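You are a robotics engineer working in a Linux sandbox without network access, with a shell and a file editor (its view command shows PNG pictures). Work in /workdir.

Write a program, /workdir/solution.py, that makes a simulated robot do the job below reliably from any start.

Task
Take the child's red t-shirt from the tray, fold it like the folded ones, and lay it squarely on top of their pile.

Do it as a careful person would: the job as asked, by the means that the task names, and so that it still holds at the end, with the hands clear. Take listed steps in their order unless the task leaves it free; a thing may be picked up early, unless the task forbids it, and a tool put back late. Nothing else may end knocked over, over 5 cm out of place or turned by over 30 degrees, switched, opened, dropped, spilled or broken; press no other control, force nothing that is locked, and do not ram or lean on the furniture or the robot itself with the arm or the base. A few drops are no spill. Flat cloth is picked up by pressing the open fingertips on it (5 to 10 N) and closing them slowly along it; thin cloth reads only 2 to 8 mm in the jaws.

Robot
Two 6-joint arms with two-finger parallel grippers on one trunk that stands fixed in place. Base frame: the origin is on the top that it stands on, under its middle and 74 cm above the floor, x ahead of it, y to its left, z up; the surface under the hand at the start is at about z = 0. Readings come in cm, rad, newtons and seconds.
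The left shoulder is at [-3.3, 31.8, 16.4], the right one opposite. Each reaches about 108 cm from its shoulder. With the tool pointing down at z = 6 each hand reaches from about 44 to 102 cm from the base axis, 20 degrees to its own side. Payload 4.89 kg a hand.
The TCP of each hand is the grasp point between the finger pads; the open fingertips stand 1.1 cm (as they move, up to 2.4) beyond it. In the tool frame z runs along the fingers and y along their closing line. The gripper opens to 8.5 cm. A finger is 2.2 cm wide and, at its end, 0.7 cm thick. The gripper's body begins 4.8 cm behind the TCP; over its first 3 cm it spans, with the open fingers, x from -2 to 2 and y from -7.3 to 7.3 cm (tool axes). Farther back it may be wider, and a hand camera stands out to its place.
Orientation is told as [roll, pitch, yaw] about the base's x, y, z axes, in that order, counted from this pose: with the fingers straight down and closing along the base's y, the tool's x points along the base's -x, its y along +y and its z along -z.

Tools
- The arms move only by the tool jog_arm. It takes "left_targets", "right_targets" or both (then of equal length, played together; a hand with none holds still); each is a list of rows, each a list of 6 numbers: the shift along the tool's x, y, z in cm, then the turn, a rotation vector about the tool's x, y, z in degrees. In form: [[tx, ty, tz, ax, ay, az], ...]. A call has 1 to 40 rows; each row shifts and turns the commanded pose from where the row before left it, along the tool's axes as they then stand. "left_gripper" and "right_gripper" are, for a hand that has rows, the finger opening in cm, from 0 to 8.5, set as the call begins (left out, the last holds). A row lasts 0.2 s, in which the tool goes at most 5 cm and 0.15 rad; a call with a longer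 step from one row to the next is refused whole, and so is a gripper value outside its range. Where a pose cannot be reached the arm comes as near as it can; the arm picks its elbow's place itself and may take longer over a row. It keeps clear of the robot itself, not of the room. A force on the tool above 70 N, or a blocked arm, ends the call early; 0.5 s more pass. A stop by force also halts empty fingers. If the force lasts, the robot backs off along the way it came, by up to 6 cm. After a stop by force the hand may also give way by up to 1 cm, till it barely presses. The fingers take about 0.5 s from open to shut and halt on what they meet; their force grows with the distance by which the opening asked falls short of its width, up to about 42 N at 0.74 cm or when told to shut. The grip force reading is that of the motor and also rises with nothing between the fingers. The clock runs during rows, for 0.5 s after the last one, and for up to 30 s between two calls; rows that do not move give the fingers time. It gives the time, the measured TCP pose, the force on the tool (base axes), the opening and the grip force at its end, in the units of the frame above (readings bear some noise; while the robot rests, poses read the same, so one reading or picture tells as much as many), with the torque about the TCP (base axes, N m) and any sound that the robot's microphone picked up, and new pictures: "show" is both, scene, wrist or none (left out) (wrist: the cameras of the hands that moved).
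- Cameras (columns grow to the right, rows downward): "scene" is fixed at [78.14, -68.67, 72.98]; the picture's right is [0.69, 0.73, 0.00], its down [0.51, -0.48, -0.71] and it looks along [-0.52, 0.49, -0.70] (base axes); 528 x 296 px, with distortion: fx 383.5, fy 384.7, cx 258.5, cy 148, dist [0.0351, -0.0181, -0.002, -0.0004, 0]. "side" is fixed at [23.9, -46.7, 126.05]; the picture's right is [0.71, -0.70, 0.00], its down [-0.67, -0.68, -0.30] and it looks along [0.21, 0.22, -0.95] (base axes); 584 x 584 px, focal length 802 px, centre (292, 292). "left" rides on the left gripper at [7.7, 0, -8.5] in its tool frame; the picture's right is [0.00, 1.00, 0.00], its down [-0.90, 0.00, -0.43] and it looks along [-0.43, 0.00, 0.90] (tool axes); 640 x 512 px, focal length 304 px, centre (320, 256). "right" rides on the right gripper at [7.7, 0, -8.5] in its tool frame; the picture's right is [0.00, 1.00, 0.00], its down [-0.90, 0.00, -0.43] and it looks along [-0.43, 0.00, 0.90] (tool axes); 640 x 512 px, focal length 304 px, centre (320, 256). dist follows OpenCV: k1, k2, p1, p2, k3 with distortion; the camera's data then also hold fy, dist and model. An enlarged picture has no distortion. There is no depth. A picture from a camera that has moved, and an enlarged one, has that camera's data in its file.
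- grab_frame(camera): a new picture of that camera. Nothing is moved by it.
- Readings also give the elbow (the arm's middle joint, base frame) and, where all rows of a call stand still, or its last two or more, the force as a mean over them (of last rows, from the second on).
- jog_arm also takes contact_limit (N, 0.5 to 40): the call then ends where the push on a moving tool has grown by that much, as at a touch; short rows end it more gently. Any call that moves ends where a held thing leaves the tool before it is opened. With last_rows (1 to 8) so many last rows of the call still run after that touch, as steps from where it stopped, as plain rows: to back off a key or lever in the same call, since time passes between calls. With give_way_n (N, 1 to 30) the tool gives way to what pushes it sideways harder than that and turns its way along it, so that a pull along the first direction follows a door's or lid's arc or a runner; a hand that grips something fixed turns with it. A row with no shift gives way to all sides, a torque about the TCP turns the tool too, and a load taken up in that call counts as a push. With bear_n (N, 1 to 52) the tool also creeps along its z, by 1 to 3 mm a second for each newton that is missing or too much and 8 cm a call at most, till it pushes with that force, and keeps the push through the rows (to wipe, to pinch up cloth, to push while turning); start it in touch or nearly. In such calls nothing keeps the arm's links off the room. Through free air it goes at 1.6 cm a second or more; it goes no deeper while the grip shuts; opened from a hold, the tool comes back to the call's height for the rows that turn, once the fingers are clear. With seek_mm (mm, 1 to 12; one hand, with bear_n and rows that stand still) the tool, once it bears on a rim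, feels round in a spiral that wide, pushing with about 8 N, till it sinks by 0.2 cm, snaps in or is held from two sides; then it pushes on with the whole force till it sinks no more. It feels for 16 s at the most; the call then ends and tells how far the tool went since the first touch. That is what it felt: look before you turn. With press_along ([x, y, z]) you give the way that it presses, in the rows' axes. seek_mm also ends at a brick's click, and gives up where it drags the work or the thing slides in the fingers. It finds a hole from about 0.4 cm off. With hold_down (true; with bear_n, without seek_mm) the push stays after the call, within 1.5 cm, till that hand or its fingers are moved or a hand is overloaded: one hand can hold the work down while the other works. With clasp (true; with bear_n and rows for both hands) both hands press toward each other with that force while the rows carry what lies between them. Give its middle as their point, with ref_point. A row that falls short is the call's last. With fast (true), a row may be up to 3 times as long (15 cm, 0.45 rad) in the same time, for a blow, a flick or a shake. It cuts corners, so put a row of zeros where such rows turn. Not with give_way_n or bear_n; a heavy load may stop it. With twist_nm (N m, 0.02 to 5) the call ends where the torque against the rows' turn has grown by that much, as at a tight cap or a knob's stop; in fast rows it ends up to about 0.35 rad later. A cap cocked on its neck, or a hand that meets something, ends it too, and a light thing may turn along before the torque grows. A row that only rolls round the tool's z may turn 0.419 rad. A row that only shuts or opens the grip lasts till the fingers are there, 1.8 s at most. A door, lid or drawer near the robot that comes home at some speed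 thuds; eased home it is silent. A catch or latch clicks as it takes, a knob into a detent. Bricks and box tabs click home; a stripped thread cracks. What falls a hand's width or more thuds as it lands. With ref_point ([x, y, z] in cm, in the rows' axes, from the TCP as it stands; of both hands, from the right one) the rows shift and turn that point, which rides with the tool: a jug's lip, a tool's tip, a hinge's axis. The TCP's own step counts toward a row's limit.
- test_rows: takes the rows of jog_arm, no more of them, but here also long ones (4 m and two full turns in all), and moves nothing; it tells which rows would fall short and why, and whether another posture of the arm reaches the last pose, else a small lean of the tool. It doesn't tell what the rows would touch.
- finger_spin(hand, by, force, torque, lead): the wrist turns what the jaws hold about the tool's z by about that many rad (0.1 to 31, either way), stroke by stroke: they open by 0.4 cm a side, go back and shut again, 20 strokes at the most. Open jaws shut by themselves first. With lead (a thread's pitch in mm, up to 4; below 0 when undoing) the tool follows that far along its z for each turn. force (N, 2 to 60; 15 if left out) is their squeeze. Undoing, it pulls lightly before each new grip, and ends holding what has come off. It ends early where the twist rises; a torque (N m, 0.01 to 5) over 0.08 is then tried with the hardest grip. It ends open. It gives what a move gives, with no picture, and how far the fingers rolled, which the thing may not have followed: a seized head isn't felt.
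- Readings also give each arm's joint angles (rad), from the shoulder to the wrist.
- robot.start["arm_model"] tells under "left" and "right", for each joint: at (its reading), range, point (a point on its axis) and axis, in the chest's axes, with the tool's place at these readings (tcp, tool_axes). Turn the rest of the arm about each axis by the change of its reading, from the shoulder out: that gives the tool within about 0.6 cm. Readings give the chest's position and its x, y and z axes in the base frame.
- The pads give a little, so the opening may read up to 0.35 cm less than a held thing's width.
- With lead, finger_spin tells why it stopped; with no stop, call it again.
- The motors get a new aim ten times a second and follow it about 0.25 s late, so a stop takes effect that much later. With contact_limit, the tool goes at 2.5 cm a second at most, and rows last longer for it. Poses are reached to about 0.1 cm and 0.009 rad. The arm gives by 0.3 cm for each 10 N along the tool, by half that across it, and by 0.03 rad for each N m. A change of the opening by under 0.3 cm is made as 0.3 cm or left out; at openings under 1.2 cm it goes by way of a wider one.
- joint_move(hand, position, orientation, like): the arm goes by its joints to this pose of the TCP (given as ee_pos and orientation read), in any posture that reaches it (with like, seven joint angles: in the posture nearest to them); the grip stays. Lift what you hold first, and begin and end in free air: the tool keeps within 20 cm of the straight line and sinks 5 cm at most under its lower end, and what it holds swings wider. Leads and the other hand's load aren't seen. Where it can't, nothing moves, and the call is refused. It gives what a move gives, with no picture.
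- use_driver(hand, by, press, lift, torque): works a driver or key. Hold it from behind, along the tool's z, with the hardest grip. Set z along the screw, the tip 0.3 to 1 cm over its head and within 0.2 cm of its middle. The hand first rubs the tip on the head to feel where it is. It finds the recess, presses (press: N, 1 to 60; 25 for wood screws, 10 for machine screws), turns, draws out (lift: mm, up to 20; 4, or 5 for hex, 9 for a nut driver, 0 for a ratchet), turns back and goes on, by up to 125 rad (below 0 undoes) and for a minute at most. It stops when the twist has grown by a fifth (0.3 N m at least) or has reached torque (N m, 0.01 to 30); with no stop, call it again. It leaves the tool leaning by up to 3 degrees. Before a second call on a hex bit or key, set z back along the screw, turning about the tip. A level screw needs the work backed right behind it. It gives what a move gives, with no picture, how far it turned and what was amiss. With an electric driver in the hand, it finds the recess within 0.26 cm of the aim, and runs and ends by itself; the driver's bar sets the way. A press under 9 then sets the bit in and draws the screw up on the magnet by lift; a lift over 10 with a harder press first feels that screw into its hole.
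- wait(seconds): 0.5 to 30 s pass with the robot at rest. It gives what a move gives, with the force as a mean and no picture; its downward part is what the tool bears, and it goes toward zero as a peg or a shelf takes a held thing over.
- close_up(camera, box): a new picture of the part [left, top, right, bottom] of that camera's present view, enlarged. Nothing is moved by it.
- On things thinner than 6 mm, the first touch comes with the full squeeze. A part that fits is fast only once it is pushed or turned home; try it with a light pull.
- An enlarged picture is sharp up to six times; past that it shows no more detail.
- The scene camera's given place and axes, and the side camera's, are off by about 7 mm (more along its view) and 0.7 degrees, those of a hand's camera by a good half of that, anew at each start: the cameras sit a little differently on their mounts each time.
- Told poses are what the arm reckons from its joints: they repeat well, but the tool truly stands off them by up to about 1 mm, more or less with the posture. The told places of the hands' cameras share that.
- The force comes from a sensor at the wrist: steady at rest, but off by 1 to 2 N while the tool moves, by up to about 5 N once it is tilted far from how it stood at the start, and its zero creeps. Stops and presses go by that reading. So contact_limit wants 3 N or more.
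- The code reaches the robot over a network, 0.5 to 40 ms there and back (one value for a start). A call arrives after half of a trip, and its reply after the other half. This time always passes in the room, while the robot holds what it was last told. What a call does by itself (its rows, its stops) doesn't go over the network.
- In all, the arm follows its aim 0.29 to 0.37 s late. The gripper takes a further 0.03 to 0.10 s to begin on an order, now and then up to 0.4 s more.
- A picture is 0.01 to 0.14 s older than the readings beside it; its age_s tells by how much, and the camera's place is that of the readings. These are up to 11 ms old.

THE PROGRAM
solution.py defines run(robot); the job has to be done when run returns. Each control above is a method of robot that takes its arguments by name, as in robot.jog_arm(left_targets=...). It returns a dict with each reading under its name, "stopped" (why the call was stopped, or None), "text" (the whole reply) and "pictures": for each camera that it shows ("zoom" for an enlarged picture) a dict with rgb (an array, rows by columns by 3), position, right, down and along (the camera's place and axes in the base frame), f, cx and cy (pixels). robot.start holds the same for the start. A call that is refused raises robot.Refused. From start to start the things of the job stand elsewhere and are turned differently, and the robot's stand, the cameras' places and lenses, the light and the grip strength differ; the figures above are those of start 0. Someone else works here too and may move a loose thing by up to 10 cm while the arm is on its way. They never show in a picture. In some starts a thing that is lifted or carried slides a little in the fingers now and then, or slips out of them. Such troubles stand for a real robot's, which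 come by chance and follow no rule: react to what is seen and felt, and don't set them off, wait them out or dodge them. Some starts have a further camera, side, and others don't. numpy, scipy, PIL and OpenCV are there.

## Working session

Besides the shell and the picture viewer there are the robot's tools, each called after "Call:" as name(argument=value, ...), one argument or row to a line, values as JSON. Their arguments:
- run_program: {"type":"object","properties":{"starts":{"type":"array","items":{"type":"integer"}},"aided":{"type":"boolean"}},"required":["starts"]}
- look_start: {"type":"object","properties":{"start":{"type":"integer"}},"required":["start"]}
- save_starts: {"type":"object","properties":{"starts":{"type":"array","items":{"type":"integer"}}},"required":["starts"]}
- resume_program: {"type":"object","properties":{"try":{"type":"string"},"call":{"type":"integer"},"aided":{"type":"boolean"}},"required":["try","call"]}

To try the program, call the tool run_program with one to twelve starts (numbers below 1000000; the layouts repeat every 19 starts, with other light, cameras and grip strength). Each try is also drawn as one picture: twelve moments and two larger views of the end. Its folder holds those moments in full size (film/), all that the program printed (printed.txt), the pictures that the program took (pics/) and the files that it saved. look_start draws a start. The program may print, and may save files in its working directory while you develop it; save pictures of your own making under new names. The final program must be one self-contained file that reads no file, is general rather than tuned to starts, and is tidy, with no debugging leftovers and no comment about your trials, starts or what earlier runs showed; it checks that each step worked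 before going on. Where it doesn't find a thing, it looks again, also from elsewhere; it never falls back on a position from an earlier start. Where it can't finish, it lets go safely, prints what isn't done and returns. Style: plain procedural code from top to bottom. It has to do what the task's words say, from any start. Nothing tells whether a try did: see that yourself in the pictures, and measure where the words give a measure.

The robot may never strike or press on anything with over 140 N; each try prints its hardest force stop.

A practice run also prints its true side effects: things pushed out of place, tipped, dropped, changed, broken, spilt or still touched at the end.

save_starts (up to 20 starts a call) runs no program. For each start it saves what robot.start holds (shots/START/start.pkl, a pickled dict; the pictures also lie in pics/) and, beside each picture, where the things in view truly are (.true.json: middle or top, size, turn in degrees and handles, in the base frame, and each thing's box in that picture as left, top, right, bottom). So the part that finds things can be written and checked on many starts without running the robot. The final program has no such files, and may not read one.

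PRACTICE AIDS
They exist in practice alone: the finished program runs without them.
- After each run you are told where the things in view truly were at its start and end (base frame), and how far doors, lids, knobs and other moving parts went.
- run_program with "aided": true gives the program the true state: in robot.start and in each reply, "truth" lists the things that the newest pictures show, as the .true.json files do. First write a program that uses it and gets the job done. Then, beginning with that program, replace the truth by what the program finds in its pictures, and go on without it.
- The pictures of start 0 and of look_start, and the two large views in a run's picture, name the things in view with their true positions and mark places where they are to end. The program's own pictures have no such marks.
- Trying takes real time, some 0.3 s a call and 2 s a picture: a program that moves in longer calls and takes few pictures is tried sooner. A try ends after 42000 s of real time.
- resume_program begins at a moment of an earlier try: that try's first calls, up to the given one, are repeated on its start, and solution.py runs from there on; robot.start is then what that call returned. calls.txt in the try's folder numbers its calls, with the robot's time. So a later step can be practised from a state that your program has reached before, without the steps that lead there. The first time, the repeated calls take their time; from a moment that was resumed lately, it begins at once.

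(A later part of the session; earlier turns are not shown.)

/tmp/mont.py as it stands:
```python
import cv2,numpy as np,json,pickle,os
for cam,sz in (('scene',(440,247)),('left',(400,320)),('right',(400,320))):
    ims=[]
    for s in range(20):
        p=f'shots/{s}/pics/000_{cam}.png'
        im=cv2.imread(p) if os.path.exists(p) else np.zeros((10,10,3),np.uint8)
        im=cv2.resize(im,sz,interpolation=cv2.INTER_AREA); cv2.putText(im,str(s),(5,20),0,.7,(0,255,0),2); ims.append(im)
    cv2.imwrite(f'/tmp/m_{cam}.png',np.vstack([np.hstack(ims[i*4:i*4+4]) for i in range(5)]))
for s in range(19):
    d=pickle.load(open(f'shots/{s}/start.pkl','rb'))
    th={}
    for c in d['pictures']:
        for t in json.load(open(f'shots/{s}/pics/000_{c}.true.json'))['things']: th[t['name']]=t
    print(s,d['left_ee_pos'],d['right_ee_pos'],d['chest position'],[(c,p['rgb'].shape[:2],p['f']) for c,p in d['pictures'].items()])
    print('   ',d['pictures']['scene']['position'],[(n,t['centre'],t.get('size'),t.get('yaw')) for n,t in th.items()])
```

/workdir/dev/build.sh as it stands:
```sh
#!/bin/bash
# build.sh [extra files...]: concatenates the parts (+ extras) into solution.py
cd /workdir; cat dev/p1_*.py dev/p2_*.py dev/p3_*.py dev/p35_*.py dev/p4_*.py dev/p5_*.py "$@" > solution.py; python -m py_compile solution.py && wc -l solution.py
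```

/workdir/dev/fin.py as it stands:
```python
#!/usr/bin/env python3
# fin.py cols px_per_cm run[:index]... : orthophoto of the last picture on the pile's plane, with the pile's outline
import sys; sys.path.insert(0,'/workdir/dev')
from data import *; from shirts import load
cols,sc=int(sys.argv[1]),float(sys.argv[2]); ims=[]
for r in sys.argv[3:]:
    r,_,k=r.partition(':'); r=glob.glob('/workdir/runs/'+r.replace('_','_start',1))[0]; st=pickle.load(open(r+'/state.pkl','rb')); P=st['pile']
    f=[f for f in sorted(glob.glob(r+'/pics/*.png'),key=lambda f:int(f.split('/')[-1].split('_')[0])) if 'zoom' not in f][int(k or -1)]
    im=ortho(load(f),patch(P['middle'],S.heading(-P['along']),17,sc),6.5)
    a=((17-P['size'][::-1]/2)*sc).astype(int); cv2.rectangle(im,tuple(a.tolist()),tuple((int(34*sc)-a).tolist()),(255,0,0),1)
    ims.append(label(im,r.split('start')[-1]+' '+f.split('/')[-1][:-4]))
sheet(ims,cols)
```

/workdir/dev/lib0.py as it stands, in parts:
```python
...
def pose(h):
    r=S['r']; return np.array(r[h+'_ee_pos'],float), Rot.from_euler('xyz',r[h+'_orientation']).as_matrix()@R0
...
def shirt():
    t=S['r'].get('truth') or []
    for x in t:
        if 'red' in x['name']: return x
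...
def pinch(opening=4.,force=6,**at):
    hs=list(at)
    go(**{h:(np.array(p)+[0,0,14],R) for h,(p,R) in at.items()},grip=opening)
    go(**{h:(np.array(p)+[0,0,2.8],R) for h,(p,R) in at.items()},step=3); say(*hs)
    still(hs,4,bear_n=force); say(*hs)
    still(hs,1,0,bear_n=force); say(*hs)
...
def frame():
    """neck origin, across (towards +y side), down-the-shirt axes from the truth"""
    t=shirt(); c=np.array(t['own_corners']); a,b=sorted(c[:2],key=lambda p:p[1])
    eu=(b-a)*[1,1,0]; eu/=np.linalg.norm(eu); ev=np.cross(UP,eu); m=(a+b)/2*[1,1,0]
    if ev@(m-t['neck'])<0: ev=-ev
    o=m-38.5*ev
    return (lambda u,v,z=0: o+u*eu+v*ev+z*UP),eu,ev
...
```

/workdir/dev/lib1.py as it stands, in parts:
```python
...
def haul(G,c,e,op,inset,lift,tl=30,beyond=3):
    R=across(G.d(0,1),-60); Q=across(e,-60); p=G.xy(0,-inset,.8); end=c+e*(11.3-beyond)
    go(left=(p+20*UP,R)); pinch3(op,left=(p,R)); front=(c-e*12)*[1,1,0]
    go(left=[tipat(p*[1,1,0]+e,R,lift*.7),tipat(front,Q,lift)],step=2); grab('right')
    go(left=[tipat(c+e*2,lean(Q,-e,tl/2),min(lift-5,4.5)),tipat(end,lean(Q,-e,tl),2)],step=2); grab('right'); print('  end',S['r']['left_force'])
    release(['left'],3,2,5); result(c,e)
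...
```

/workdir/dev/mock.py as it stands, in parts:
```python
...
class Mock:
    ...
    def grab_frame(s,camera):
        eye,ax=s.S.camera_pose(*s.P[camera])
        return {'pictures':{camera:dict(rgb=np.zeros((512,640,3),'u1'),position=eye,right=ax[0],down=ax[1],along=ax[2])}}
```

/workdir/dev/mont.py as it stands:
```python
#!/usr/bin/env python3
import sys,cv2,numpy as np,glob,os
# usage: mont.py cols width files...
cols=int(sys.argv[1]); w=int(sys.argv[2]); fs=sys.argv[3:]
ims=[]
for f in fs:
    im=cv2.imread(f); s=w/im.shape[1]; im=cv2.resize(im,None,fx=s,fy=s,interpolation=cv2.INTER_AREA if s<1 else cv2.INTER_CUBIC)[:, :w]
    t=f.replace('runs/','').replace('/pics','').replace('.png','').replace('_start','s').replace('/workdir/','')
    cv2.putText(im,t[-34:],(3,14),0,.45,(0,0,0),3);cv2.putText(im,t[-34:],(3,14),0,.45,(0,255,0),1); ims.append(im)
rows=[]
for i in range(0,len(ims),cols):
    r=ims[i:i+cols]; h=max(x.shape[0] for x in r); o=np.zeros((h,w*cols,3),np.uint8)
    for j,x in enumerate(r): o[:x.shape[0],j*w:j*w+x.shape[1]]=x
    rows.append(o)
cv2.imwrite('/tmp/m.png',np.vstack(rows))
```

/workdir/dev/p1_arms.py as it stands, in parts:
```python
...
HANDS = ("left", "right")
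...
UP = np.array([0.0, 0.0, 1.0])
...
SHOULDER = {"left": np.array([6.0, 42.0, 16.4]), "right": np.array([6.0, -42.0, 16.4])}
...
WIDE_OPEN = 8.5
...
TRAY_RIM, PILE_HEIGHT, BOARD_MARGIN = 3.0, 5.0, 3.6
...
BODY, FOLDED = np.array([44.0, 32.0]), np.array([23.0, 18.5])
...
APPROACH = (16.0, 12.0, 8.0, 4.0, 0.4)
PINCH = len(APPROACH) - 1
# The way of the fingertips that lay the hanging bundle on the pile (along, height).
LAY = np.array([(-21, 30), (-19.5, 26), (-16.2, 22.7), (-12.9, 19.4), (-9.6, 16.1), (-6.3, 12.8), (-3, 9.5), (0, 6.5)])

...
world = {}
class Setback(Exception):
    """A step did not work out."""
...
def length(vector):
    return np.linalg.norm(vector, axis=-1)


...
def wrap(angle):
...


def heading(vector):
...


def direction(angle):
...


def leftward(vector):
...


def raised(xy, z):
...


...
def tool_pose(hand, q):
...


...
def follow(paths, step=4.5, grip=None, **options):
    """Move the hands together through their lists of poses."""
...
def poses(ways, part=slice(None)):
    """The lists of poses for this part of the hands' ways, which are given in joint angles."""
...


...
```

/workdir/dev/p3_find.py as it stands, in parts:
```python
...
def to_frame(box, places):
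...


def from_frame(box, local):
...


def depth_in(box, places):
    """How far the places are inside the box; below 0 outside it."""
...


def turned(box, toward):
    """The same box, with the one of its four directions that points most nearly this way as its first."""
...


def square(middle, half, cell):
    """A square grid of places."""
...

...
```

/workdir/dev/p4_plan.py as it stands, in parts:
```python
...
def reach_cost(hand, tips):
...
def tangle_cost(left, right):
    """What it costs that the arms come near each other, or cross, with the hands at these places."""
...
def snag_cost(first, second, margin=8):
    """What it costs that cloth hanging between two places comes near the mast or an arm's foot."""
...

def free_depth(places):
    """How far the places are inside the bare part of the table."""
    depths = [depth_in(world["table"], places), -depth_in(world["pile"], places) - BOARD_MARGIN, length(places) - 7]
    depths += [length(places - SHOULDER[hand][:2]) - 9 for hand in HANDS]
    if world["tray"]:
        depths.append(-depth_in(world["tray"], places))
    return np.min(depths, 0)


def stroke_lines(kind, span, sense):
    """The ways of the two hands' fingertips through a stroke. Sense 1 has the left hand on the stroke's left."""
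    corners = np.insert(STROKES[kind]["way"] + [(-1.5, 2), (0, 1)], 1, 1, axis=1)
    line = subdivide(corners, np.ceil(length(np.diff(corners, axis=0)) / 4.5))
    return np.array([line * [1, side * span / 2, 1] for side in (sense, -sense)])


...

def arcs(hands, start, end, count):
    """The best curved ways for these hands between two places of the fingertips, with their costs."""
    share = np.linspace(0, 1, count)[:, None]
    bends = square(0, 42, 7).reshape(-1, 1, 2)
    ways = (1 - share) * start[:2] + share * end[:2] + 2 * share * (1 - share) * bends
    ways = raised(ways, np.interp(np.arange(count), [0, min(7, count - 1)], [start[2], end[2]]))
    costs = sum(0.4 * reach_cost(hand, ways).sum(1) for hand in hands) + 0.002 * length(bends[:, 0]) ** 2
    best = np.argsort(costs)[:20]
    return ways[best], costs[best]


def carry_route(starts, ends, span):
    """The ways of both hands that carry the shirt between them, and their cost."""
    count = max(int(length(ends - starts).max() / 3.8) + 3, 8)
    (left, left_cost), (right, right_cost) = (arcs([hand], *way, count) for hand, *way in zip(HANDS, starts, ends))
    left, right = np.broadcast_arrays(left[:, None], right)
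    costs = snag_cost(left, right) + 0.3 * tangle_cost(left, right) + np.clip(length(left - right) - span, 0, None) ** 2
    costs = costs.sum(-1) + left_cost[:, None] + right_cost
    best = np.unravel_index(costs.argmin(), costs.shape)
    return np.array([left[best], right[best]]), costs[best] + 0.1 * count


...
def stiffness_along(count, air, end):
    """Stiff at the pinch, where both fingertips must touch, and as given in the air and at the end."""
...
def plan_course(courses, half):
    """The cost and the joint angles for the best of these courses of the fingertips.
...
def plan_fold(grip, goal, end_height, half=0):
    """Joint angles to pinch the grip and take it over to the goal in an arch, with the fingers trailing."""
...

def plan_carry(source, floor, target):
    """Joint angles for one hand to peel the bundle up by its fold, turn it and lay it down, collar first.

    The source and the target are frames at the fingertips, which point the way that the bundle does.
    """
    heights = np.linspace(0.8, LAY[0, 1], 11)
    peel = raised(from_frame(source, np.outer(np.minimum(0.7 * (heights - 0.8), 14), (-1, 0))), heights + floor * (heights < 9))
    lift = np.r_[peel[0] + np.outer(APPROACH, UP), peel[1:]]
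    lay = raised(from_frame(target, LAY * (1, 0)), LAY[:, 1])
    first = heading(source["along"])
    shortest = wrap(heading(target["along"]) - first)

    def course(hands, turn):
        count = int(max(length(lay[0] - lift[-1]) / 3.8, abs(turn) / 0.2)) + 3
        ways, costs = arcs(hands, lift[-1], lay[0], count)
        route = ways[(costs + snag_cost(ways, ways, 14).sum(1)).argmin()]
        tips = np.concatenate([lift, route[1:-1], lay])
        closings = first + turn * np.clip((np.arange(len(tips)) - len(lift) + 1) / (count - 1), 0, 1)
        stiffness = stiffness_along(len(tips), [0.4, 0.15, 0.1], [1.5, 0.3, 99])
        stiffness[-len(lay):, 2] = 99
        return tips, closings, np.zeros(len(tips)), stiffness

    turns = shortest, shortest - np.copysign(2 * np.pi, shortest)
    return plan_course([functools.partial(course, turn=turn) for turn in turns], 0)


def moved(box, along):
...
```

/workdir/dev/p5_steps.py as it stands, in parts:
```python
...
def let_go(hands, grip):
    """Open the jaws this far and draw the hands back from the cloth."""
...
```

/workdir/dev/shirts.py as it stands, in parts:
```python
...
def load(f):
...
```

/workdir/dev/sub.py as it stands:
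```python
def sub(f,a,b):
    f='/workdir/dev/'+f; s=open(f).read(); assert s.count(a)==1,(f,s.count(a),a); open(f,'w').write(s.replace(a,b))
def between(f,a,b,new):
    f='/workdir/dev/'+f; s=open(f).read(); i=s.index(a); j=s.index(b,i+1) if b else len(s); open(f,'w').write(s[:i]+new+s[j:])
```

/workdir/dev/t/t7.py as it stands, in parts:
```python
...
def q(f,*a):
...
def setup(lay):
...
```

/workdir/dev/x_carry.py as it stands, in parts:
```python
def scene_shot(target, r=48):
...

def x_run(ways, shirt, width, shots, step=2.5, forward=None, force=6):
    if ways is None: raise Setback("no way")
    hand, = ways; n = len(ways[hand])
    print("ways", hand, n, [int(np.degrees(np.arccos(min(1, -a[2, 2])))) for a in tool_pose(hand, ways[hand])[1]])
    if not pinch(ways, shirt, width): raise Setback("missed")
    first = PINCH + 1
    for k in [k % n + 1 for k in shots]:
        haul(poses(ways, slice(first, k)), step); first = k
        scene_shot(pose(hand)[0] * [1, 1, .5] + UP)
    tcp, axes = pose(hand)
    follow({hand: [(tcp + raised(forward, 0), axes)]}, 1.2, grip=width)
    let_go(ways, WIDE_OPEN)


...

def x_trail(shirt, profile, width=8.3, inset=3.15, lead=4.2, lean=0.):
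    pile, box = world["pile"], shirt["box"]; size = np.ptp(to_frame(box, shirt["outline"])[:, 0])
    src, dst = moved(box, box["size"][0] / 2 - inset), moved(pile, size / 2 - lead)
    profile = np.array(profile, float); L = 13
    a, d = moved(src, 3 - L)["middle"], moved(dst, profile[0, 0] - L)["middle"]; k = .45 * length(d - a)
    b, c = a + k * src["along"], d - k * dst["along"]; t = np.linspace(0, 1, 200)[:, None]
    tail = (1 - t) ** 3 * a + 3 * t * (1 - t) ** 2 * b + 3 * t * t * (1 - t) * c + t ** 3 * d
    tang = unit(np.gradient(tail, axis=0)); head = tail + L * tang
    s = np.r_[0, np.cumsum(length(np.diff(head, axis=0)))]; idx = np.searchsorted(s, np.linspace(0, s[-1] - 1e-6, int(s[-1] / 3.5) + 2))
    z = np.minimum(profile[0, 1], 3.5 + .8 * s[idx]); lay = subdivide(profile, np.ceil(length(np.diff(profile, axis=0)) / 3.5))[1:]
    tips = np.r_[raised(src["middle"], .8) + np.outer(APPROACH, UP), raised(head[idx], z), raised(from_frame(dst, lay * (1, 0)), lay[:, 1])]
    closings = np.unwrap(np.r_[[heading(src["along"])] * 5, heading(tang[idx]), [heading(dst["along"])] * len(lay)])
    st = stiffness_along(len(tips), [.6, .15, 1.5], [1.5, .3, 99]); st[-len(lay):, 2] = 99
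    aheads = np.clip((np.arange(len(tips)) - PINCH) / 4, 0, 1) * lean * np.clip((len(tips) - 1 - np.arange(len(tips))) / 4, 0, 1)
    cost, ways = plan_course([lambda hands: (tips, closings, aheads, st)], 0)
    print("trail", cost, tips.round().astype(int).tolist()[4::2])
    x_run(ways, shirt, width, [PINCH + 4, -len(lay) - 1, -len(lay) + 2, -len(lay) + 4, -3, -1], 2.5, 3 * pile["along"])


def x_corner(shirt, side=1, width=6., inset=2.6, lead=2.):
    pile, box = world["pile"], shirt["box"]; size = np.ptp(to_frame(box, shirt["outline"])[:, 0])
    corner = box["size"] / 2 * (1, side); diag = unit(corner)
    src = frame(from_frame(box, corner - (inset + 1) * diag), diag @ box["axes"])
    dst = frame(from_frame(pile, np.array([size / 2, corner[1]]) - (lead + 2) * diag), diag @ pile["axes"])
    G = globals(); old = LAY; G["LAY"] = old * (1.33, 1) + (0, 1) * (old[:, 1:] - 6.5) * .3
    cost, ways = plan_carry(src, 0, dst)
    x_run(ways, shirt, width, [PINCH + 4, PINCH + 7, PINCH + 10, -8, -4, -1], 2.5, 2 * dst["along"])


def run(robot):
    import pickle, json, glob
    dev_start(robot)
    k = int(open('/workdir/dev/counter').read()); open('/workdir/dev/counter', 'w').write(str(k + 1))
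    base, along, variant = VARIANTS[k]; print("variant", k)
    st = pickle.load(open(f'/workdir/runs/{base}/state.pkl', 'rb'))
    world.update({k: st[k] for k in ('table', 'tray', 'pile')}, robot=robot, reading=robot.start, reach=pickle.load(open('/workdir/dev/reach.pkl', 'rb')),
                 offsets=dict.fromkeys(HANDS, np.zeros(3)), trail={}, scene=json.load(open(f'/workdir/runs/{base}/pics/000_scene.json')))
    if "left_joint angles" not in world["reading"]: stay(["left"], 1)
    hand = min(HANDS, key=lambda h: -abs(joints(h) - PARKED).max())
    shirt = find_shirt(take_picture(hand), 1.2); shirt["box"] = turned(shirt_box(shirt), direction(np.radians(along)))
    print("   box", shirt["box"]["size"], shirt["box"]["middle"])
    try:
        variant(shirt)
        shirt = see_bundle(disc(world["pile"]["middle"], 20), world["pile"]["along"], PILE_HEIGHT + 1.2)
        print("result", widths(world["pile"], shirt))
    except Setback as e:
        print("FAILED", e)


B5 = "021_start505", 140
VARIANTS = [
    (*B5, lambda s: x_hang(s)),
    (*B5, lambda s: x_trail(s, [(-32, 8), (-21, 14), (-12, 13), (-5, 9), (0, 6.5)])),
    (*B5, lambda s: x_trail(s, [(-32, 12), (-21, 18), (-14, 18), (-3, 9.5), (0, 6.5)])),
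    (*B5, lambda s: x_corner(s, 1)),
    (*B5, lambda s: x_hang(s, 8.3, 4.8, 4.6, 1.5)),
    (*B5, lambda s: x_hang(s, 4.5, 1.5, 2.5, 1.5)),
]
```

```bash
cd /workdir/dev; cp -r /workdir/dev /tmp/dev_backup_021 2>/dev/null; mkdir -p old; cat p1_*.py p2_*.py p3_*.py p35_*.py p4_*.py p5_*.py > old/v021.py; cat > /tmp/e1.py <<'EOF'
from sub import *
f='p4_plan.py'
between(f,'def free_depth(','def stroke_lines','''def table_depth(places):
    """How far the places are inside the part of the table that the robot and the tray leave free."""
    depths = [depth_in(world["table"], places), length(places) - 7]
    depths += [length(places - SHOULDER[hand][:2]) - 9 for hand in HANDS]
    if world["tray"]:
        depths.append(-depth_in(world["tray"], places))
    return np.min(depths, 0)


def free_depth(places):
    """How far the places are inside the bare part of the table."""
    return np.minimum(table_depth(places), -depth_in(world["pile"], places) - BOARD_MARGIN)


''')
between(f,'def plan_carry(',None,'''def moved(box, local):
    return frame(from_frame(box, local), box["along"], box["size"])


def plan_carry(bundle, pile):
    """Joint angles for both hands to peel the bundle up by its fold, turn it and lay it on the pile, collar first."""
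    source, target = moved(bundle, (bundle["size"][0] / 2 - CARRY_INSET, 0)), moved(pile, (bundle["size"][0] / 2 - CARRY_LEAD, 0))
    heights = np.linspace(0.8, LAY[0, 1], 9)
    peel = raised(from_frame(source, np.outer(np.minimum(0.7 * (heights - 0.8), 12), (-1, 0))), heights)
    lift = np.r_[peel[0] + np.outer(APPROACH, UP), peel[1:]]
    lay = raised(from_frame(target, LAY * (1, 0)), LAY[:, 1])
    first = heading(source["along"])
    shortest = wrap(heading(target["along"]) - first)

    def course(team, turn):
        count = int(max(length(lay[0] - lift[-1]) / 3.8, abs(turn) / 0.2)) + 3
        turns = first + turn * np.linspace(0, 1, count)
        ways, costs = arcs({hand: side * raised(leftward(direction(turns)), 0) for hand, side in team.items()}, lift[-1], lay[0], count)
        route = ways[(costs + snag_cost(ways, ways, 16).sum(1)).argmin()]
        tips = np.concatenate([lift, route[1:-1], lay])
        closings = np.r_[np.full(len(lift), first), turns[1:-1], np.full(len(lay), first + turn)]
        stiffness = stiffness_along(len(tips), [0.3, 0.15, 0.4], [1, 0.3, 3])
        return tips, closings, np.zeros(len(tips)), stiffness

    turns = [turn for turn in (shortest, shortest - np.copysign(2 * np.pi, shortest)) if abs(turn) < 4]
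    return plan_course([functools.partial(course, turn=turn) for turn in turns], bundle["size"][1] / 2 - 1.8)


def plan_slide(board, goal, toward):
    """Joint angles for one hand to press its open fingers on the board's margin, on this side, and slide it to the goal."""
    side = turned(board, toward)
    way = to_frame(side, side["middle"] + toward)
    reach = side["size"] / 2 + (BOARD_MARGIN - 1.3, -4.5)
    press = from_frame(side, (reach[0], np.clip(reach[0] * way[1] / way[0], -reach[1], reach[1])))
    count = max(int(length(goal["middle"] - board["middle"]) / 3), 2) + 1
    turns = np.linspace(0, wrap(heading(goal["along"]) - heading(board["along"])), count)
    places = [from_frame(frame(middle, direction(turn)), press - board["middle"])
              for middle, turn in zip(np.linspace(board["middle"], goal["middle"], count), turns)]
    tips = np.r_[raised(press, 0.8) + np.outer(APPROACH, UP), raised(places[1:], 1.2)]
    closings = heading(side["along"]) + np.pi / 2 + np.r_[np.zeros(PINCH), turns]
    stiffness = np.tile([99.0, 99, 99], (len(tips), 1))
    return plan_course([lambda team: (tips, closings, np.zeros(len(tips)), stiffness)], 0)


def board_shifts(bundle, pile):
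    """Places to which the pile's board can be slid so that both hands reach it, the best first."""
    shifts = square(0, 48, 2.0).reshape(-1, 2)
    rim = square(0, 0.5, 0.125).reshape(-1, 2)
    rim = from_frame(pile, rim[np.abs(rim).max(1) > 0.49] * (pile["size"] + 2 * BOARD_MARGIN))
    swept = rim + np.linspace(0, 1, 9)[:, None, None, None] * shifts[:, None]
    room = np.minimum(table_depth(swept), -depth_in(bundle, swept) - 3).min(2)
    shifts = shifts[(room >= np.minimum(room[0], 0) - 0.5).all(0)]
    costs = []
    for side in (7.5, -7.5):
        left, right = (raised(from_frame(pile, LAY[[1, 4, -1]] * (1, 0) + (9, u)) + shifts[:, None], LAY[[1, 4, -1], 1]) for u in (side, -side))
        costs.append((reach_cost("left", left) + reach_cost("right", right) + tangle_cost(left, right)).sum(1) + 0.2 * length(shifts))
    best = []
    for cost in costs:
        for _ in range(4):
            index = cost.argmin()
            best.append((cost[index], frame(pile["middle"] + shifts[index], pile["along"], pile["size"])))
            cost[length(shifts - shifts[index]) < 6] = np.inf
    return sorted(best, key=lambda choice: choice[0])


def folding_cost(site):
    """What the folds and the carry to the pile cost over the usual, if the shirt's hem is laid down at this site."""
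    moves = [[(v, side * u), (v, side * (18 - u))] for v, u in ((-30, 20), (-1, 15)) for side in (1, -1)]
    costs = [plan_fold(*from_frame(site, move), 1.5)[0] for move in moves]
    costs.append(plan_fold(*from_frame(site, [(-39, 0), (2, 0)]), 2.4, 7.5)[0] - 10)
    costs.append(plan_carry(frame(from_frame(site, (-7, 0)), -site["along"], FOLDED), world["pile"])[0] - 10)
    print("      folding", np.round(costs, 1))  # DEV
    return np.clip(np.array(costs) - 5, 0, 150).sum()
''')
sub(f,'''def arcs(hands, start, end, count):
    """The best curved ways for these hands between two places of the fingertips, with their costs."""''','''def arcs(offsets, start, end, count):
    """The best curved ways between two places, with their costs, for hands that keep these offsets from them."""''')
sub(f,'sum(0.4 * reach_cost(hand, ways).sum(1) for hand in hands) +','sum(0.4 * reach_cost(hand, ways + offset).sum(1) for hand, offset in offsets.items())\n    costs +=')
sub(f,'arcs([hand], *way, count)','arcs({hand: 0}, *way, count)')
sub('p1_arms.py','''LAY = np.array([(-21, 30), (-19.5, 26), (-16.2, 22.7), (-12.9, 19.4), (-9.6, 16.1), (-6.3, 12.8), (-3, 9.5), (0, 6.5)])''','''LAY = np.array([(-22, 31), (-20.5, 27), (-17, 23.5), (-13.5, 20), (-10, 16.5), (-6.5, 13), (-3, 9.5), (0, 6.5)])
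CARRY_INSET, CARRY_LEAD = 1.5, 2.5''')
EOF
PYTHONPATH=. python /tmp/e1.py; cd ..; dev/build.sh dev/x_log.py; cat > dev/t/t13.py <<'EOF'
from t7 import *
SITES={2:[(-20,4,-40)],3:[(-22,4,-45)],6:[(-22,2,-35)],7:[(-20,4,-40)],11:[(-24,2,-40)],13:[(-20,2,-45)],14:[(-20,2,-40)],16:[(-16,4,-25)],5:[(8,-14,155)],8:[(24,-22,-140),(8,-14,155)],18:[(24,-22,-140),(10,-14,155)],9:[(22,10,160)],15:[(16,-6,160)]}
for lay in map(int,sys.argv[1:]):
    setup(lay); P=S.world['pile']
    for x,y,a in SITES[lay]+[(-54,22,150)]*bool(P['middle'][0]<0):
        site=S.frame((x,y),S.direction(np.radians(a))); B=S.frame(S.from_frame(site,(-7,0)),-site['along'],S.FOLDED); t=time.time()
        o=['direct %.0f'%S.plan_carry(B,P)[0]]
        if P['middle'][0]<30:
            for c,G in S.board_shifts(B,P)[:6]:
                d=G['middle']-P['middle']; o.append('%s r%.0f c%.0f s%.0f'%(d.astype(int),c,S.plan_carry(B,G)[0],S.plan_slide(P,G,d+1e-6)[0]))
        print(lay,a,*o,round(time.time()-t),sep=' | ',flush=True)
EOF
cd dev/t; export OMP_NUM_THREADS=1; (python t13.py 2 3 6 7 5 8 9 > /tmp/a.txt 2>&1 &) ; timeout 570 python t13.py 11 13 14 16 18 15 > /tmp/b.txt 2>&1; sleep 20; cat /tmp/a.txt /tmp/b.txt
```

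```text
1380 solution.py
2 | -40 | direct inf | [-34 -16] r39 cinf s0 | [-44 -16] r39 cinf s0 | [-46 -10] r63 cinf s0 | [-38 -10] r75 cinf s0 | [-28 -10] r133 cinf s0 | [-34 -16] r137 cinf s0 | 2
2 | 150 | direct inf | [ -8 -10] r62 cinf s0 | [-6 -4] r86 cinf s0 | [-14  -6] r86 cinf s0 | [0 0] r122 cinf sinf | [-10  -6] r153 c100 s0 | [-20  -2] r178 cinf s0 | 5
3 | -45 | direct inf | [-42 -16] r57 cinf s0 | [-48 -16] r59 cinf s0 | [ -8 -12] r76 cinf s0 | [-36 -12] r87 cinf s0 | [-32 -12] r121 cinf s0 | [-40 -16] r133 c260 s0 | 3
3 | 150 | direct inf | [-10 -14] r50 cinf s0 | [-16 -12] r83 cinf s0 | [-10  -8] r88 cinf s0 | [-16  -6] r100 cinf s0 | [-14 -14] r122 cinf s0 | [ -8 -12] r135 cinf s0 | 6
6 | -35 | direct inf | [-32 -20] r18 cinf s0 | [-38 -20] r21 cinf s0 | [-26 -16] r23 cinf s0 | [-36 -14] r25 cinf s0 | [-36 -22] r117 cinf s0 | [-28 -18] r120 cinf s0 | 1
6 | 150 | direct inf | [  4 -20] r18 cinf s2 | [  2 -14] r19 cinf s1 | [  8 -28] r21 cinf s10 | [ 0 -8] r25 cinf s0 | [ 12 -30] r86 cinf sinf | [  8 -24] r89 cinf s13 | 8
7 | -40 | direct inf | [-40 -18] r34 cinf s0 | [-46 -16] r38 cinf s0 | [-34 -14] r44 c139 s0 | [-40 -12] r48 cinf s0 | [-36 -16] r126 cinf s0 | [-30 -10] r136 c279 s0 | 4
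7 | 150 | direct inf | [ -8 -10] r47 cinf s0 | [-14  -8] r79 cinf s0 | [-6 -4] r84 cinf s0 | [-12  -2] r93 cinf s0 | [-14  -8] r136 cinf s0 | [-22  -2] r165 cinf s0 | 5
5 | 155 | direct 46 | [ 2 -2] r8 c45 s0 | [ 6 -8] r9 c43 s0 | [-2  0] r37 c46 s3 | [ 6 -8] r41 c43 s0 | [-2  0] rinf c46 s3 | [-2  0] rinf c46 s3 | 12
8 | -140 | direct 5 | [4 0] r9 c6 s0 | [0 0] r33 c5 s2 | [6 0] r44 c4 s0 | [0 0] rinf c5 s2 | [0 0] rinf c5 s2 | [0 0] rinf c5 s2 | 24
8 | 155 | direct 45 | [ 4 -2] r9 c45 s0 | [10 -6] r9 c43 s0 | [ 16 -10] r11 c44 s0 | [2 3] r15 c50 sinf | [0 0] r33 c45 s2 | [ 6 -2] r41 c43 s0 | 13
9 | 160 | direct 0 | 2
11 | -40 | direct inf | [-32 -24] r20 cinf s0 | [-38 -22] r23 cinf s0 | [-26 -20] r25 cinf s0 | [-32 -18] r28 cinf s0 | [-34 -24] r120 cinf s0 | [-28 -22] r133 cinf s0 | 1
11 | 150 | direct inf | [  0 -14] r25 cinf s0 | [ 0 -8] r55 c85 s0 | [-6 -6] r73 cinf s0 | [ 0 -2] r80 cinf s0 | [  0 -14] r147 cinf s0 | [ 0 -8] r213 c85 s0 | 7
13 | -45 | direct inf | [-40 -18] r39 c361 s0 | [-42 -12] r59 cinf s0 | [-48 -10] r64 cinf s0 | [-36 -12] r75 cinf s0 | [-32 -14] r114 c118 s0 | [-40 -18] r119 c361 s0 | 5
13 | 150 | direct inf | [ -8 -12] r39 cinf s0 | [-14 -10] r79 cinf s0 | [-8 -6] r85 cinf s0 | [-14  -4] r96 cinf s0 | [-14 -10] r120 cinf s0 | [ -8 -12] r124 cinf s0 | 6
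14 | -40 | direct inf | [-42 -20] r44 c359 s0 | [-36 -14] r58 cinf s0 | [-44 -14] r59 cinf s0 | [-30 -14] r79 c88 s0 | [-24 -10] r107 c92 s0 | [-30 -14] r108 c88 s0 | 6
14 | 150 | direct inf | [ -2 -14] r42 cinf s0 | [ -8 -10] r86 cinf s0 | [-2 -8] r89 cinf s0 | [ -2 -14] r105 cinf s0 | [-8 -4] r107 cinf s0 | [-10  -8] r112 cinf s0 | 6
16 | -25 | direct inf | [-30 -30] r22 cinf s0 | [-36 -28] r23 cinf s0 | [-30 -24] r25 cinf s0 | [-36 -22] r27 cinf s0 | [-26 -26] r106 cinf s0 | [-32 -30] r107 cinf s0 | 1
16 | 150 | direct inf | [ -2 -12] r35 cinf s0 | [ 0 -6] r79 c103 s2 | [-6 -6] r80 c92 s0 | [0 0] r112 cinf s16 | [-6 -8] r165 cinf s0 | [ 0 -6] r188 c103 s2 | 7
18 | -140 | direct 19 | [ 4 -4] r9 c7 s0 | [  6 -10] r9 c2 s0 | [-2 -4] r13 c9 sinf | [2 2] r21 c23 sinf | [-2 -4] r58 c9 sinf | [  4 -10] r64 c2 s0 | 19
18 | 155 | direct 31 | [ 4 -4] r9 c19 s0 | [10 -8] r9 c14 s0 | [-2 -2] r18 c25 s4 | [ 0 -4] r62 c21 s0 | [ 6 -6] r72 c14 s0 | [2 2] r76 c35 sinf | 12
15 | 160 | direct 2 | 2
```

```bash
cd /workdir/dev; cat > /tmp/e1.py <<'EOF'
from sub import *
f='x_carry.py'
between(f,'def x_run(','def x_trail','''def x_plan(source, target, lay, lean=0.):
    heights = np.linspace(0.8, lay[0, 1], 11)
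    peel = raised(from_frame(source, np.outer(np.minimum(0.7 * (heights - 0.8), 12), (-1, 0))), heights)
    lift = np.r_[peel[0] + np.outer(APPROACH, UP), peel[1:]]
    lay = raised(from_frame(target, lay * (1, 0)), lay[:, 1]); first = heading(source["along"]); shortest = wrap(heading(target["along"]) - first)
    def course(hands, turn):
        count = int(max(length(lay[0] - lift[-1]) / 3.8, abs(turn) / 0.2)) + 3
        ways, costs = arcs(hands, lift[-1], lay[0], count)
        tips = np.concatenate([lift, ways[(costs + snag_cost(ways, ways, 14).sum(1)).argmin()][1:-1], lay]); n = len(tips)
        closings = first + turn * np.clip((np.arange(n) - len(lift) + 1) / (count - 1), 0, 1)
        stiffness = stiffness_along(n, [1.5, 0.3, 0.1], [1.5, 0.3, 99]); stiffness[-len(lay):, 2] = 99
        return tips, closings, lean * np.clip((np.arange(n) - PINCH) / 4, 0, 1), stiffness
    return plan_course([functools.partial(course, turn=t) for t in (shortest, shortest - np.copysign(2 * np.pi, shortest))], 0)[1]


def x_run(ways, shirt, width, shots, step=2.5, forward=None, force=6):
    if ways is None: raise Setback("no way")
    hand, = ways; n = len(ways[hand])
    print("   ways", hand, n, [int(np.degrees(np.arccos(min(1, -a[2, 2])))) for a in tool_pose(hand, ways[hand])[1]])
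    if not pinch(ways, shirt, width): raise Setback("missed")
    first = PINCH + 1
    for k in [k % n + 1 for k in shots]:
        haul(poses(ways, slice(first, k)), step); first = k
        scene_shot(pose(hand)[0] * [1, 1, .5] + UP)
    tcp, axes = pose(hand)
    follow({hand: [(tcp + raised(forward, 0), axes)]}, 1.2, grip=width)
    let_go(ways, WIDE_OPEN)


def x_hang(shirt, width=8.3, inset=3.15, lead=3.4, step=2.5, lean=0., quarter=0):
    pile, box = (turned(b, direction(heading(b["along"]) + quarter * np.pi / 2)) for b in (world["pile"], shirt["box"]))
    size = np.ptp(to_frame(box, shirt["outline"])[:, 0]); k = (size - lead + 1) / 19.5
    lay = (LAY - (0, 6.5)) * k + (0, 6.5)
    ways = x_plan(moved(box, (box["size"][0] / 2 - inset, 0)), moved(pile, (size / 2 - lead, 0)), lay, lean)
    x_run(ways, shirt, width, [PINCH + 5, PINCH + 10, -8, -4, -1], step, .36 * width * pile["along"])


''')
between(f,'def x_corner(','def run(','')
sub(f,'moved(box, box["size"][0] / 2 - inset), moved(pile, size / 2 - lead)','moved(box, (box["size"][0] / 2 - inset, 0)), moved(pile, (size / 2 - lead, 0))')
sub(f,'moved(src, 3 - L)["middle"], moved(dst, profile[0, 0] - L)["middle"]','from_frame(src, (3 - L, 0)), from_frame(dst, (profile[0, 0] - L, 0))')
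sub(f,'    print("trail", cost, tips.round().astype(int).tolist()[4::2])\n','')
sub(f,'[PINCH + 4, -len(lay) - 1, -len(lay) + 2, -len(lay) + 4, -3, -1]','[PINCH + 4, -len(lay) - 1, -len(lay) + 2, -3, -1]')
sub(f,", scene=json.load(open(f'/workdir/runs/{base}/pics/000_scene.json')))",")\n    world['scene'] = robot.grab_frame(camera='scene')['pictures']['scene']")
between(f,'VARIANTS = [',None,'''VARIANTS = [
    (*B5, lambda s: x_hang(s, 6.5, 2.2, 3, quarter=-1)),
    (*B5, lambda s: x_trail(s, [(-32, 12), (-21, 18), (-14, 18), (-3, 9.5), (0, 6.5)], lead=2.5)),
    (*B5, lambda s: x_hang(s, 8.3, 5.5, 5.5)),
    (*B5, lambda s: x_hang(s, 4.5, 1.3, 2)),
    (*B5, lambda s: x_hang(s, lean=-.9)),
]
''')
EOF
PYTHONPATH=. python /tmp/e1.py; cd ..; dev/build.sh dev/x_log.py dev/x_carry.py; cat > dev/t/t12.py <<'EOF'
from t7 import *
for k in map(int,sys.argv[1:]):
    base,along,var=S.VARIANTS[k]; st=pickle.load(open('/workdir/runs/'+base+'/state.pkl','rb'))
    m=setup(int(base[-3:])%19); S.world.update({k:st[k] for k in('table','tray','pile')}); S.scene_shot=lambda *a:None
    B=S.frame((-28,6),S.direction(np.radians(along)),(21.5,18.5)); s=dict(box=B,outline=S.from_frame(B,[(-11.4,0),(11.3,0)])); S.unmoved=lambda *a:True
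    print(k,q(var,s)[1][:400])
EOF
cd dev/t; OMP_NUM_THREADS=1 python t12.py 0 1 2 3 4; echo 0 > ../counter
```

```text
1472 solution.py
0    ways L34 0 0 0 0 0 0 0 0 0 0 0 0 0 0 0 0 0 0 0 0 0 0 0 0 0 0 14 14 14 14 14 14 14 14;   pinch L0.3 -23.5 11.4 3.6 0;
1    ways L36 0 0 0 0 0 0 0 0 0 0 0 0 0 0 0 0 0 0 0 0 0 0 0 0 0 0 0 0 0 15 14 14 29 29 30 29;   pinch L0.3 -33.8 10.9 3.6 0;
2    ways L35 0 0 0 0 0 0 14 14 14 30 30 29 30 30 30 14 0 0 0 0 0 0 0 0 0 0 0 0 0 0 0 14 14 29 30;   pinch L0.3 -32.0 9.4 3.6 0;
3    ways L34 0 0 0 0 0 0 0 14 15 14 15 14 15 14 14 15 0 0 0 0 0 0 0 0 0 0 0 0 0 14 14 30 29 29;   pinch L0.3 -35.2 12.1 3.6 0;
4    ways L34 0 0 0 0 0 12 25 38 51 51 51 51 51 51 51 51 51 51 51 51 51 51 51 51 51 51 53 53 39 39 26 16 16 17;   pinch L0.3 -33.8 10.9 3.6 0;MOCK clearance -1.2 array-14.  55.   9. array  7. -81.  34.;MOCK clearance -1.9 array-13.  55.   9. array  7. -81.  34.;MOCK clearance -1.9 array-13.  55.   9. array  7. -81.  34.;
```

Call:
resume_program(
  try="runs/021_start505",
  call=132,
)

```text
start 505: the program ran to its end; ended at 428 s after 24 calls; force stops 0; side effects: none; picture: runs/026_start505/film.png
truly, at the start (base frame, cm): small red t-shirt middle [31.3, 0.3, 3.9], its own corners (two of the hem, then the upper outer ends) [[34.9, 3.3, 0.7], [31.1, 1.6, 0.5], [23.5, 3.9, 0.5], [38.5, -7.2, 0.5]], the middle of its top edge [27.6, -3.7, 1.1], 20% lying open; wash tray middle [31.3, -0.4, 1.6], turned 122.0 degrees
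truly, at the end (base frame, cm): small red t-shirt middle [-23.4, 53.1, 5.8], its own corners (two of the hem, then the upper outer ends) [[-26.9, 48.3, 5.8], [-34.0, 58.6, 1.0], [-31.7, 64.6, 1.0], [-19.0, 46.1, 6.3]], the middle of its top edge [-29.0, 45.5, 5.9], 30% lying open; folded t-shirt middle [-22.5, 50.6, 3.9], turned 120.0 degrees; folded t-shirt middle [-22.8, 51.5, 1.8], turned 117.0 degrees; linen board middle [-22.6, 51.1, 0.4], turned 118.0 degrees
variant 0
result -8.2/9.6 -8.8/12.8 -8.8/14.6 -8.8/16.4 -8.8/15.5 -7.6/13.7 -4.6/10.9 v -9.7 9.7
```

Call:
resume_program(
  try="runs/021_start505",
  call=132,
)

```text
start 505: the program ran to its end; ended at 423 s after 24 calls; force stops 0; side effects: none; picture: runs/027_start505/film.png
truly, at the start (base frame, cm): small red t-shirt middle [31.3, 0.3, 3.9], its own corners (two of the hem, then the upper outer ends) [[34.9, 3.3, 0.7], [31.1, 1.6, 0.5], [23.5, 3.9, 0.5], [38.5, -7.2, 0.5]], the middle of its top edge [27.6, -3.7, 1.1], 20% lying open; wash tray middle [31.3, -0.4, 1.6], turned 122.0 degrees
truly, at the end (base frame, cm): small red t-shirt middle [-23.9, 49.5, 6.8], its own corners (two of the hem, then the upper outer ends) [[-29.1, 42.4, 5.8], [-28.6, 46.3, 6.4], [-26.9, 51.5, 7.3], [-21.7, 42.4, 6.1]], the middle of its top edge [-32.9, 43.4, 6.0], 25% lying open; folded t-shirt middle [-22.5, 50.6, 3.9], turned 120.0 degrees; folded t-shirt middle [-22.8, 51.5, 1.8], turned 117.0 degrees; linen board middle [-22.6, 51.1, 0.4], turned 118.0 degrees
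variant 1
result -9.6/5.7 -9.8/6.7 -10.1/7.5 -10.0/8.4 -9.5/9.2 -8.8/10.0 -7.4/5.7 v -12.3 9.7
```

Call:
resume_program(
  try="runs/021_start505",
  call=132,
)

```text
start 505: the program ran to its end; ended at 429 s after 24 calls; force stops 0; side effects: none; picture: runs/028_start505/film.png
truly, at the start (base frame, cm): small red t-shirt middle [31.3, 0.3, 3.9], its own corners (two of the hem, then the upper outer ends) [[34.9, 3.3, 0.7], [31.1, 1.6, 0.5], [23.5, 3.9, 0.5], [38.5, -7.2, 0.5]], the middle of its top edge [27.6, -3.7, 1.1], 20% lying open; wash tray middle [31.3, -0.4, 1.6], turned 122.0 degrees
truly, at the end (base frame, cm): small red t-shirt middle [-25.3, 48.4, 6.4], its own corners (two of the hem, then the upper outer ends) [[-32.1, 41.5, 0.9], [-31.2, 43.6, 1.2], [-24.5, 53.2, 7.9], [-28.4, 38.3, 2.8]], the middle of its top edge [-29.5, 45.3, 7.5], 25% lying open; folded t-shirt middle [-22.5, 50.6, 3.9], turned 120.0 degrees; folded t-shirt middle [-22.8, 51.5, 1.8], turned 117.0 degrees; linen board middle [-22.6, 51.1, 0.4], turned 118.0 degrees
variant 2
result -8.1/4.6 -10.5/4.5 -11.4/8.4 -9.9/8.5 -8.5/8.7 -6.2/6.1 -3.4/3.5 v -14.7 8.4
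```

Call:
resume_program(
  try="runs/021_start505",
  call=132,
)

```text
start 505: the program ran to its end; ended at 424 s after 24 calls; force stops 0; side effects: none; picture: runs/029_start505/film.png
truly, at the start (base frame, cm): small red t-shirt middle [31.3, 0.3, 3.9], its own corners (two of the hem, then the upper outer ends) [[34.9, 3.3, 0.7], [31.1, 1.6, 0.5], [23.5, 3.9, 0.5], [38.5, -7.2, 0.5]], the middle of its top edge [27.6, -3.7, 1.1], 20% lying open; wash tray middle [31.3, -0.4, 1.6], turned 122.0 degrees
truly, at the end (base frame, cm): small red t-shirt middle [-24.7, 49.1, 6.9], its own corners (two of the hem, then the upper outer ends) [[-25.9, 48.5, 5.1], [-29.9, 49.3, 5.1], [-33.8, 50.4, 6.2], [-25.5, 38.2, 3.2]], the middle of its top edge [-31.0, 44.5, 5.1], 24% lying open; folded t-shirt middle [-22.5, 50.6, 3.9], turned 120.0 degrees; folded t-shirt middle [-22.8, 51.5, 1.8], turned 117.0 degrees; linen board middle [-22.6, 51.1, 0.4], turned 118.0 degrees
variant 3
result -9.2/6.9 -10.5/9.3 -10.5/8.4 -9.9/9.0 -9.1/8.8 -6.8/6.6 -4.9/4.1 v -12.3 9.1
```

Call:
resume_program(
  try="runs/021_start505",
  call=132,
)

```text
start 505: the program ran to its end; ended at 422 s after 20 calls; force stops 0; side effects: wash tee is still touched; picture: runs/030_start505/film.png
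truly, at the start (base frame, cm): small red t-shirt middle [31.3, 0.3, 3.9], its own corners (two of the hem, then the upper outer ends) [[34.9, 3.3, 0.7], [31.1, 1.6, 0.5], [23.5, 3.9, 0.5], [38.5, -7.2, 0.5]], the middle of its top edge [27.6, -3.7, 1.1], 20% lying open; wash tray middle [31.3, -0.4, 1.6], turned 122.0 degrees
truly, at the end (base frame, cm): small red t-shirt middle [-24.4, 50.0, 6.9], its own corners (two of the hem, then the upper outer ends) [[-30.6, 44.9, 6.3], [-32.7, 43.6, 4.7], [-29.6, 54.9, 6.1], [-24.0, 47.2, 7.6]], the middle of its top edge [-32.9, 46.4, 7.2], 22% lying open; folded t-shirt middle [-22.5, 50.6, 3.9], turned 120.0 degrees; folded t-shirt middle [-22.8, 51.5, 1.8], turned 117.0 degrees; linen board middle [-22.6, 51.1, 0.4], turned 118.0 degrees
variant 4
FAILED the left hand did not get where it was to go (stopped in row 3 (left hand): the arm was blocked (arm near the robot's body); the commanded pose is now the measured one)
```

```bash
cd /workdir
python dev/mont.py 7 225 $(for r in 026 027 028 029; do ls runs/${r}_start505/pics/*zoom.png | sort -V; ls runs/${r}_start505/pics/*left.png | sort -V | tail -2; done); cp /tmp/m.png /tmp/m1.png; python dev/fin.py 4 11.5 026_505 027_505 028_505 029_505; python -c "
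import cv2,numpy as np
a,b=cv2.imread('/tmp/m1.png'),cv2.imread('/tmp/m.png'); a=a[:,:5*225]; a=cv2.resize(a,None,fx=1,fy=1); w=max(a.shape[1],b.shape[1]); p=lambda x:np.pad(x,((0,0),(0,w-x.shape[1]),(0,0))); cv2.imwrite('/tmp/m.png',np.vstack([p(a),p(b)]))"
```

```text
(no output)
```

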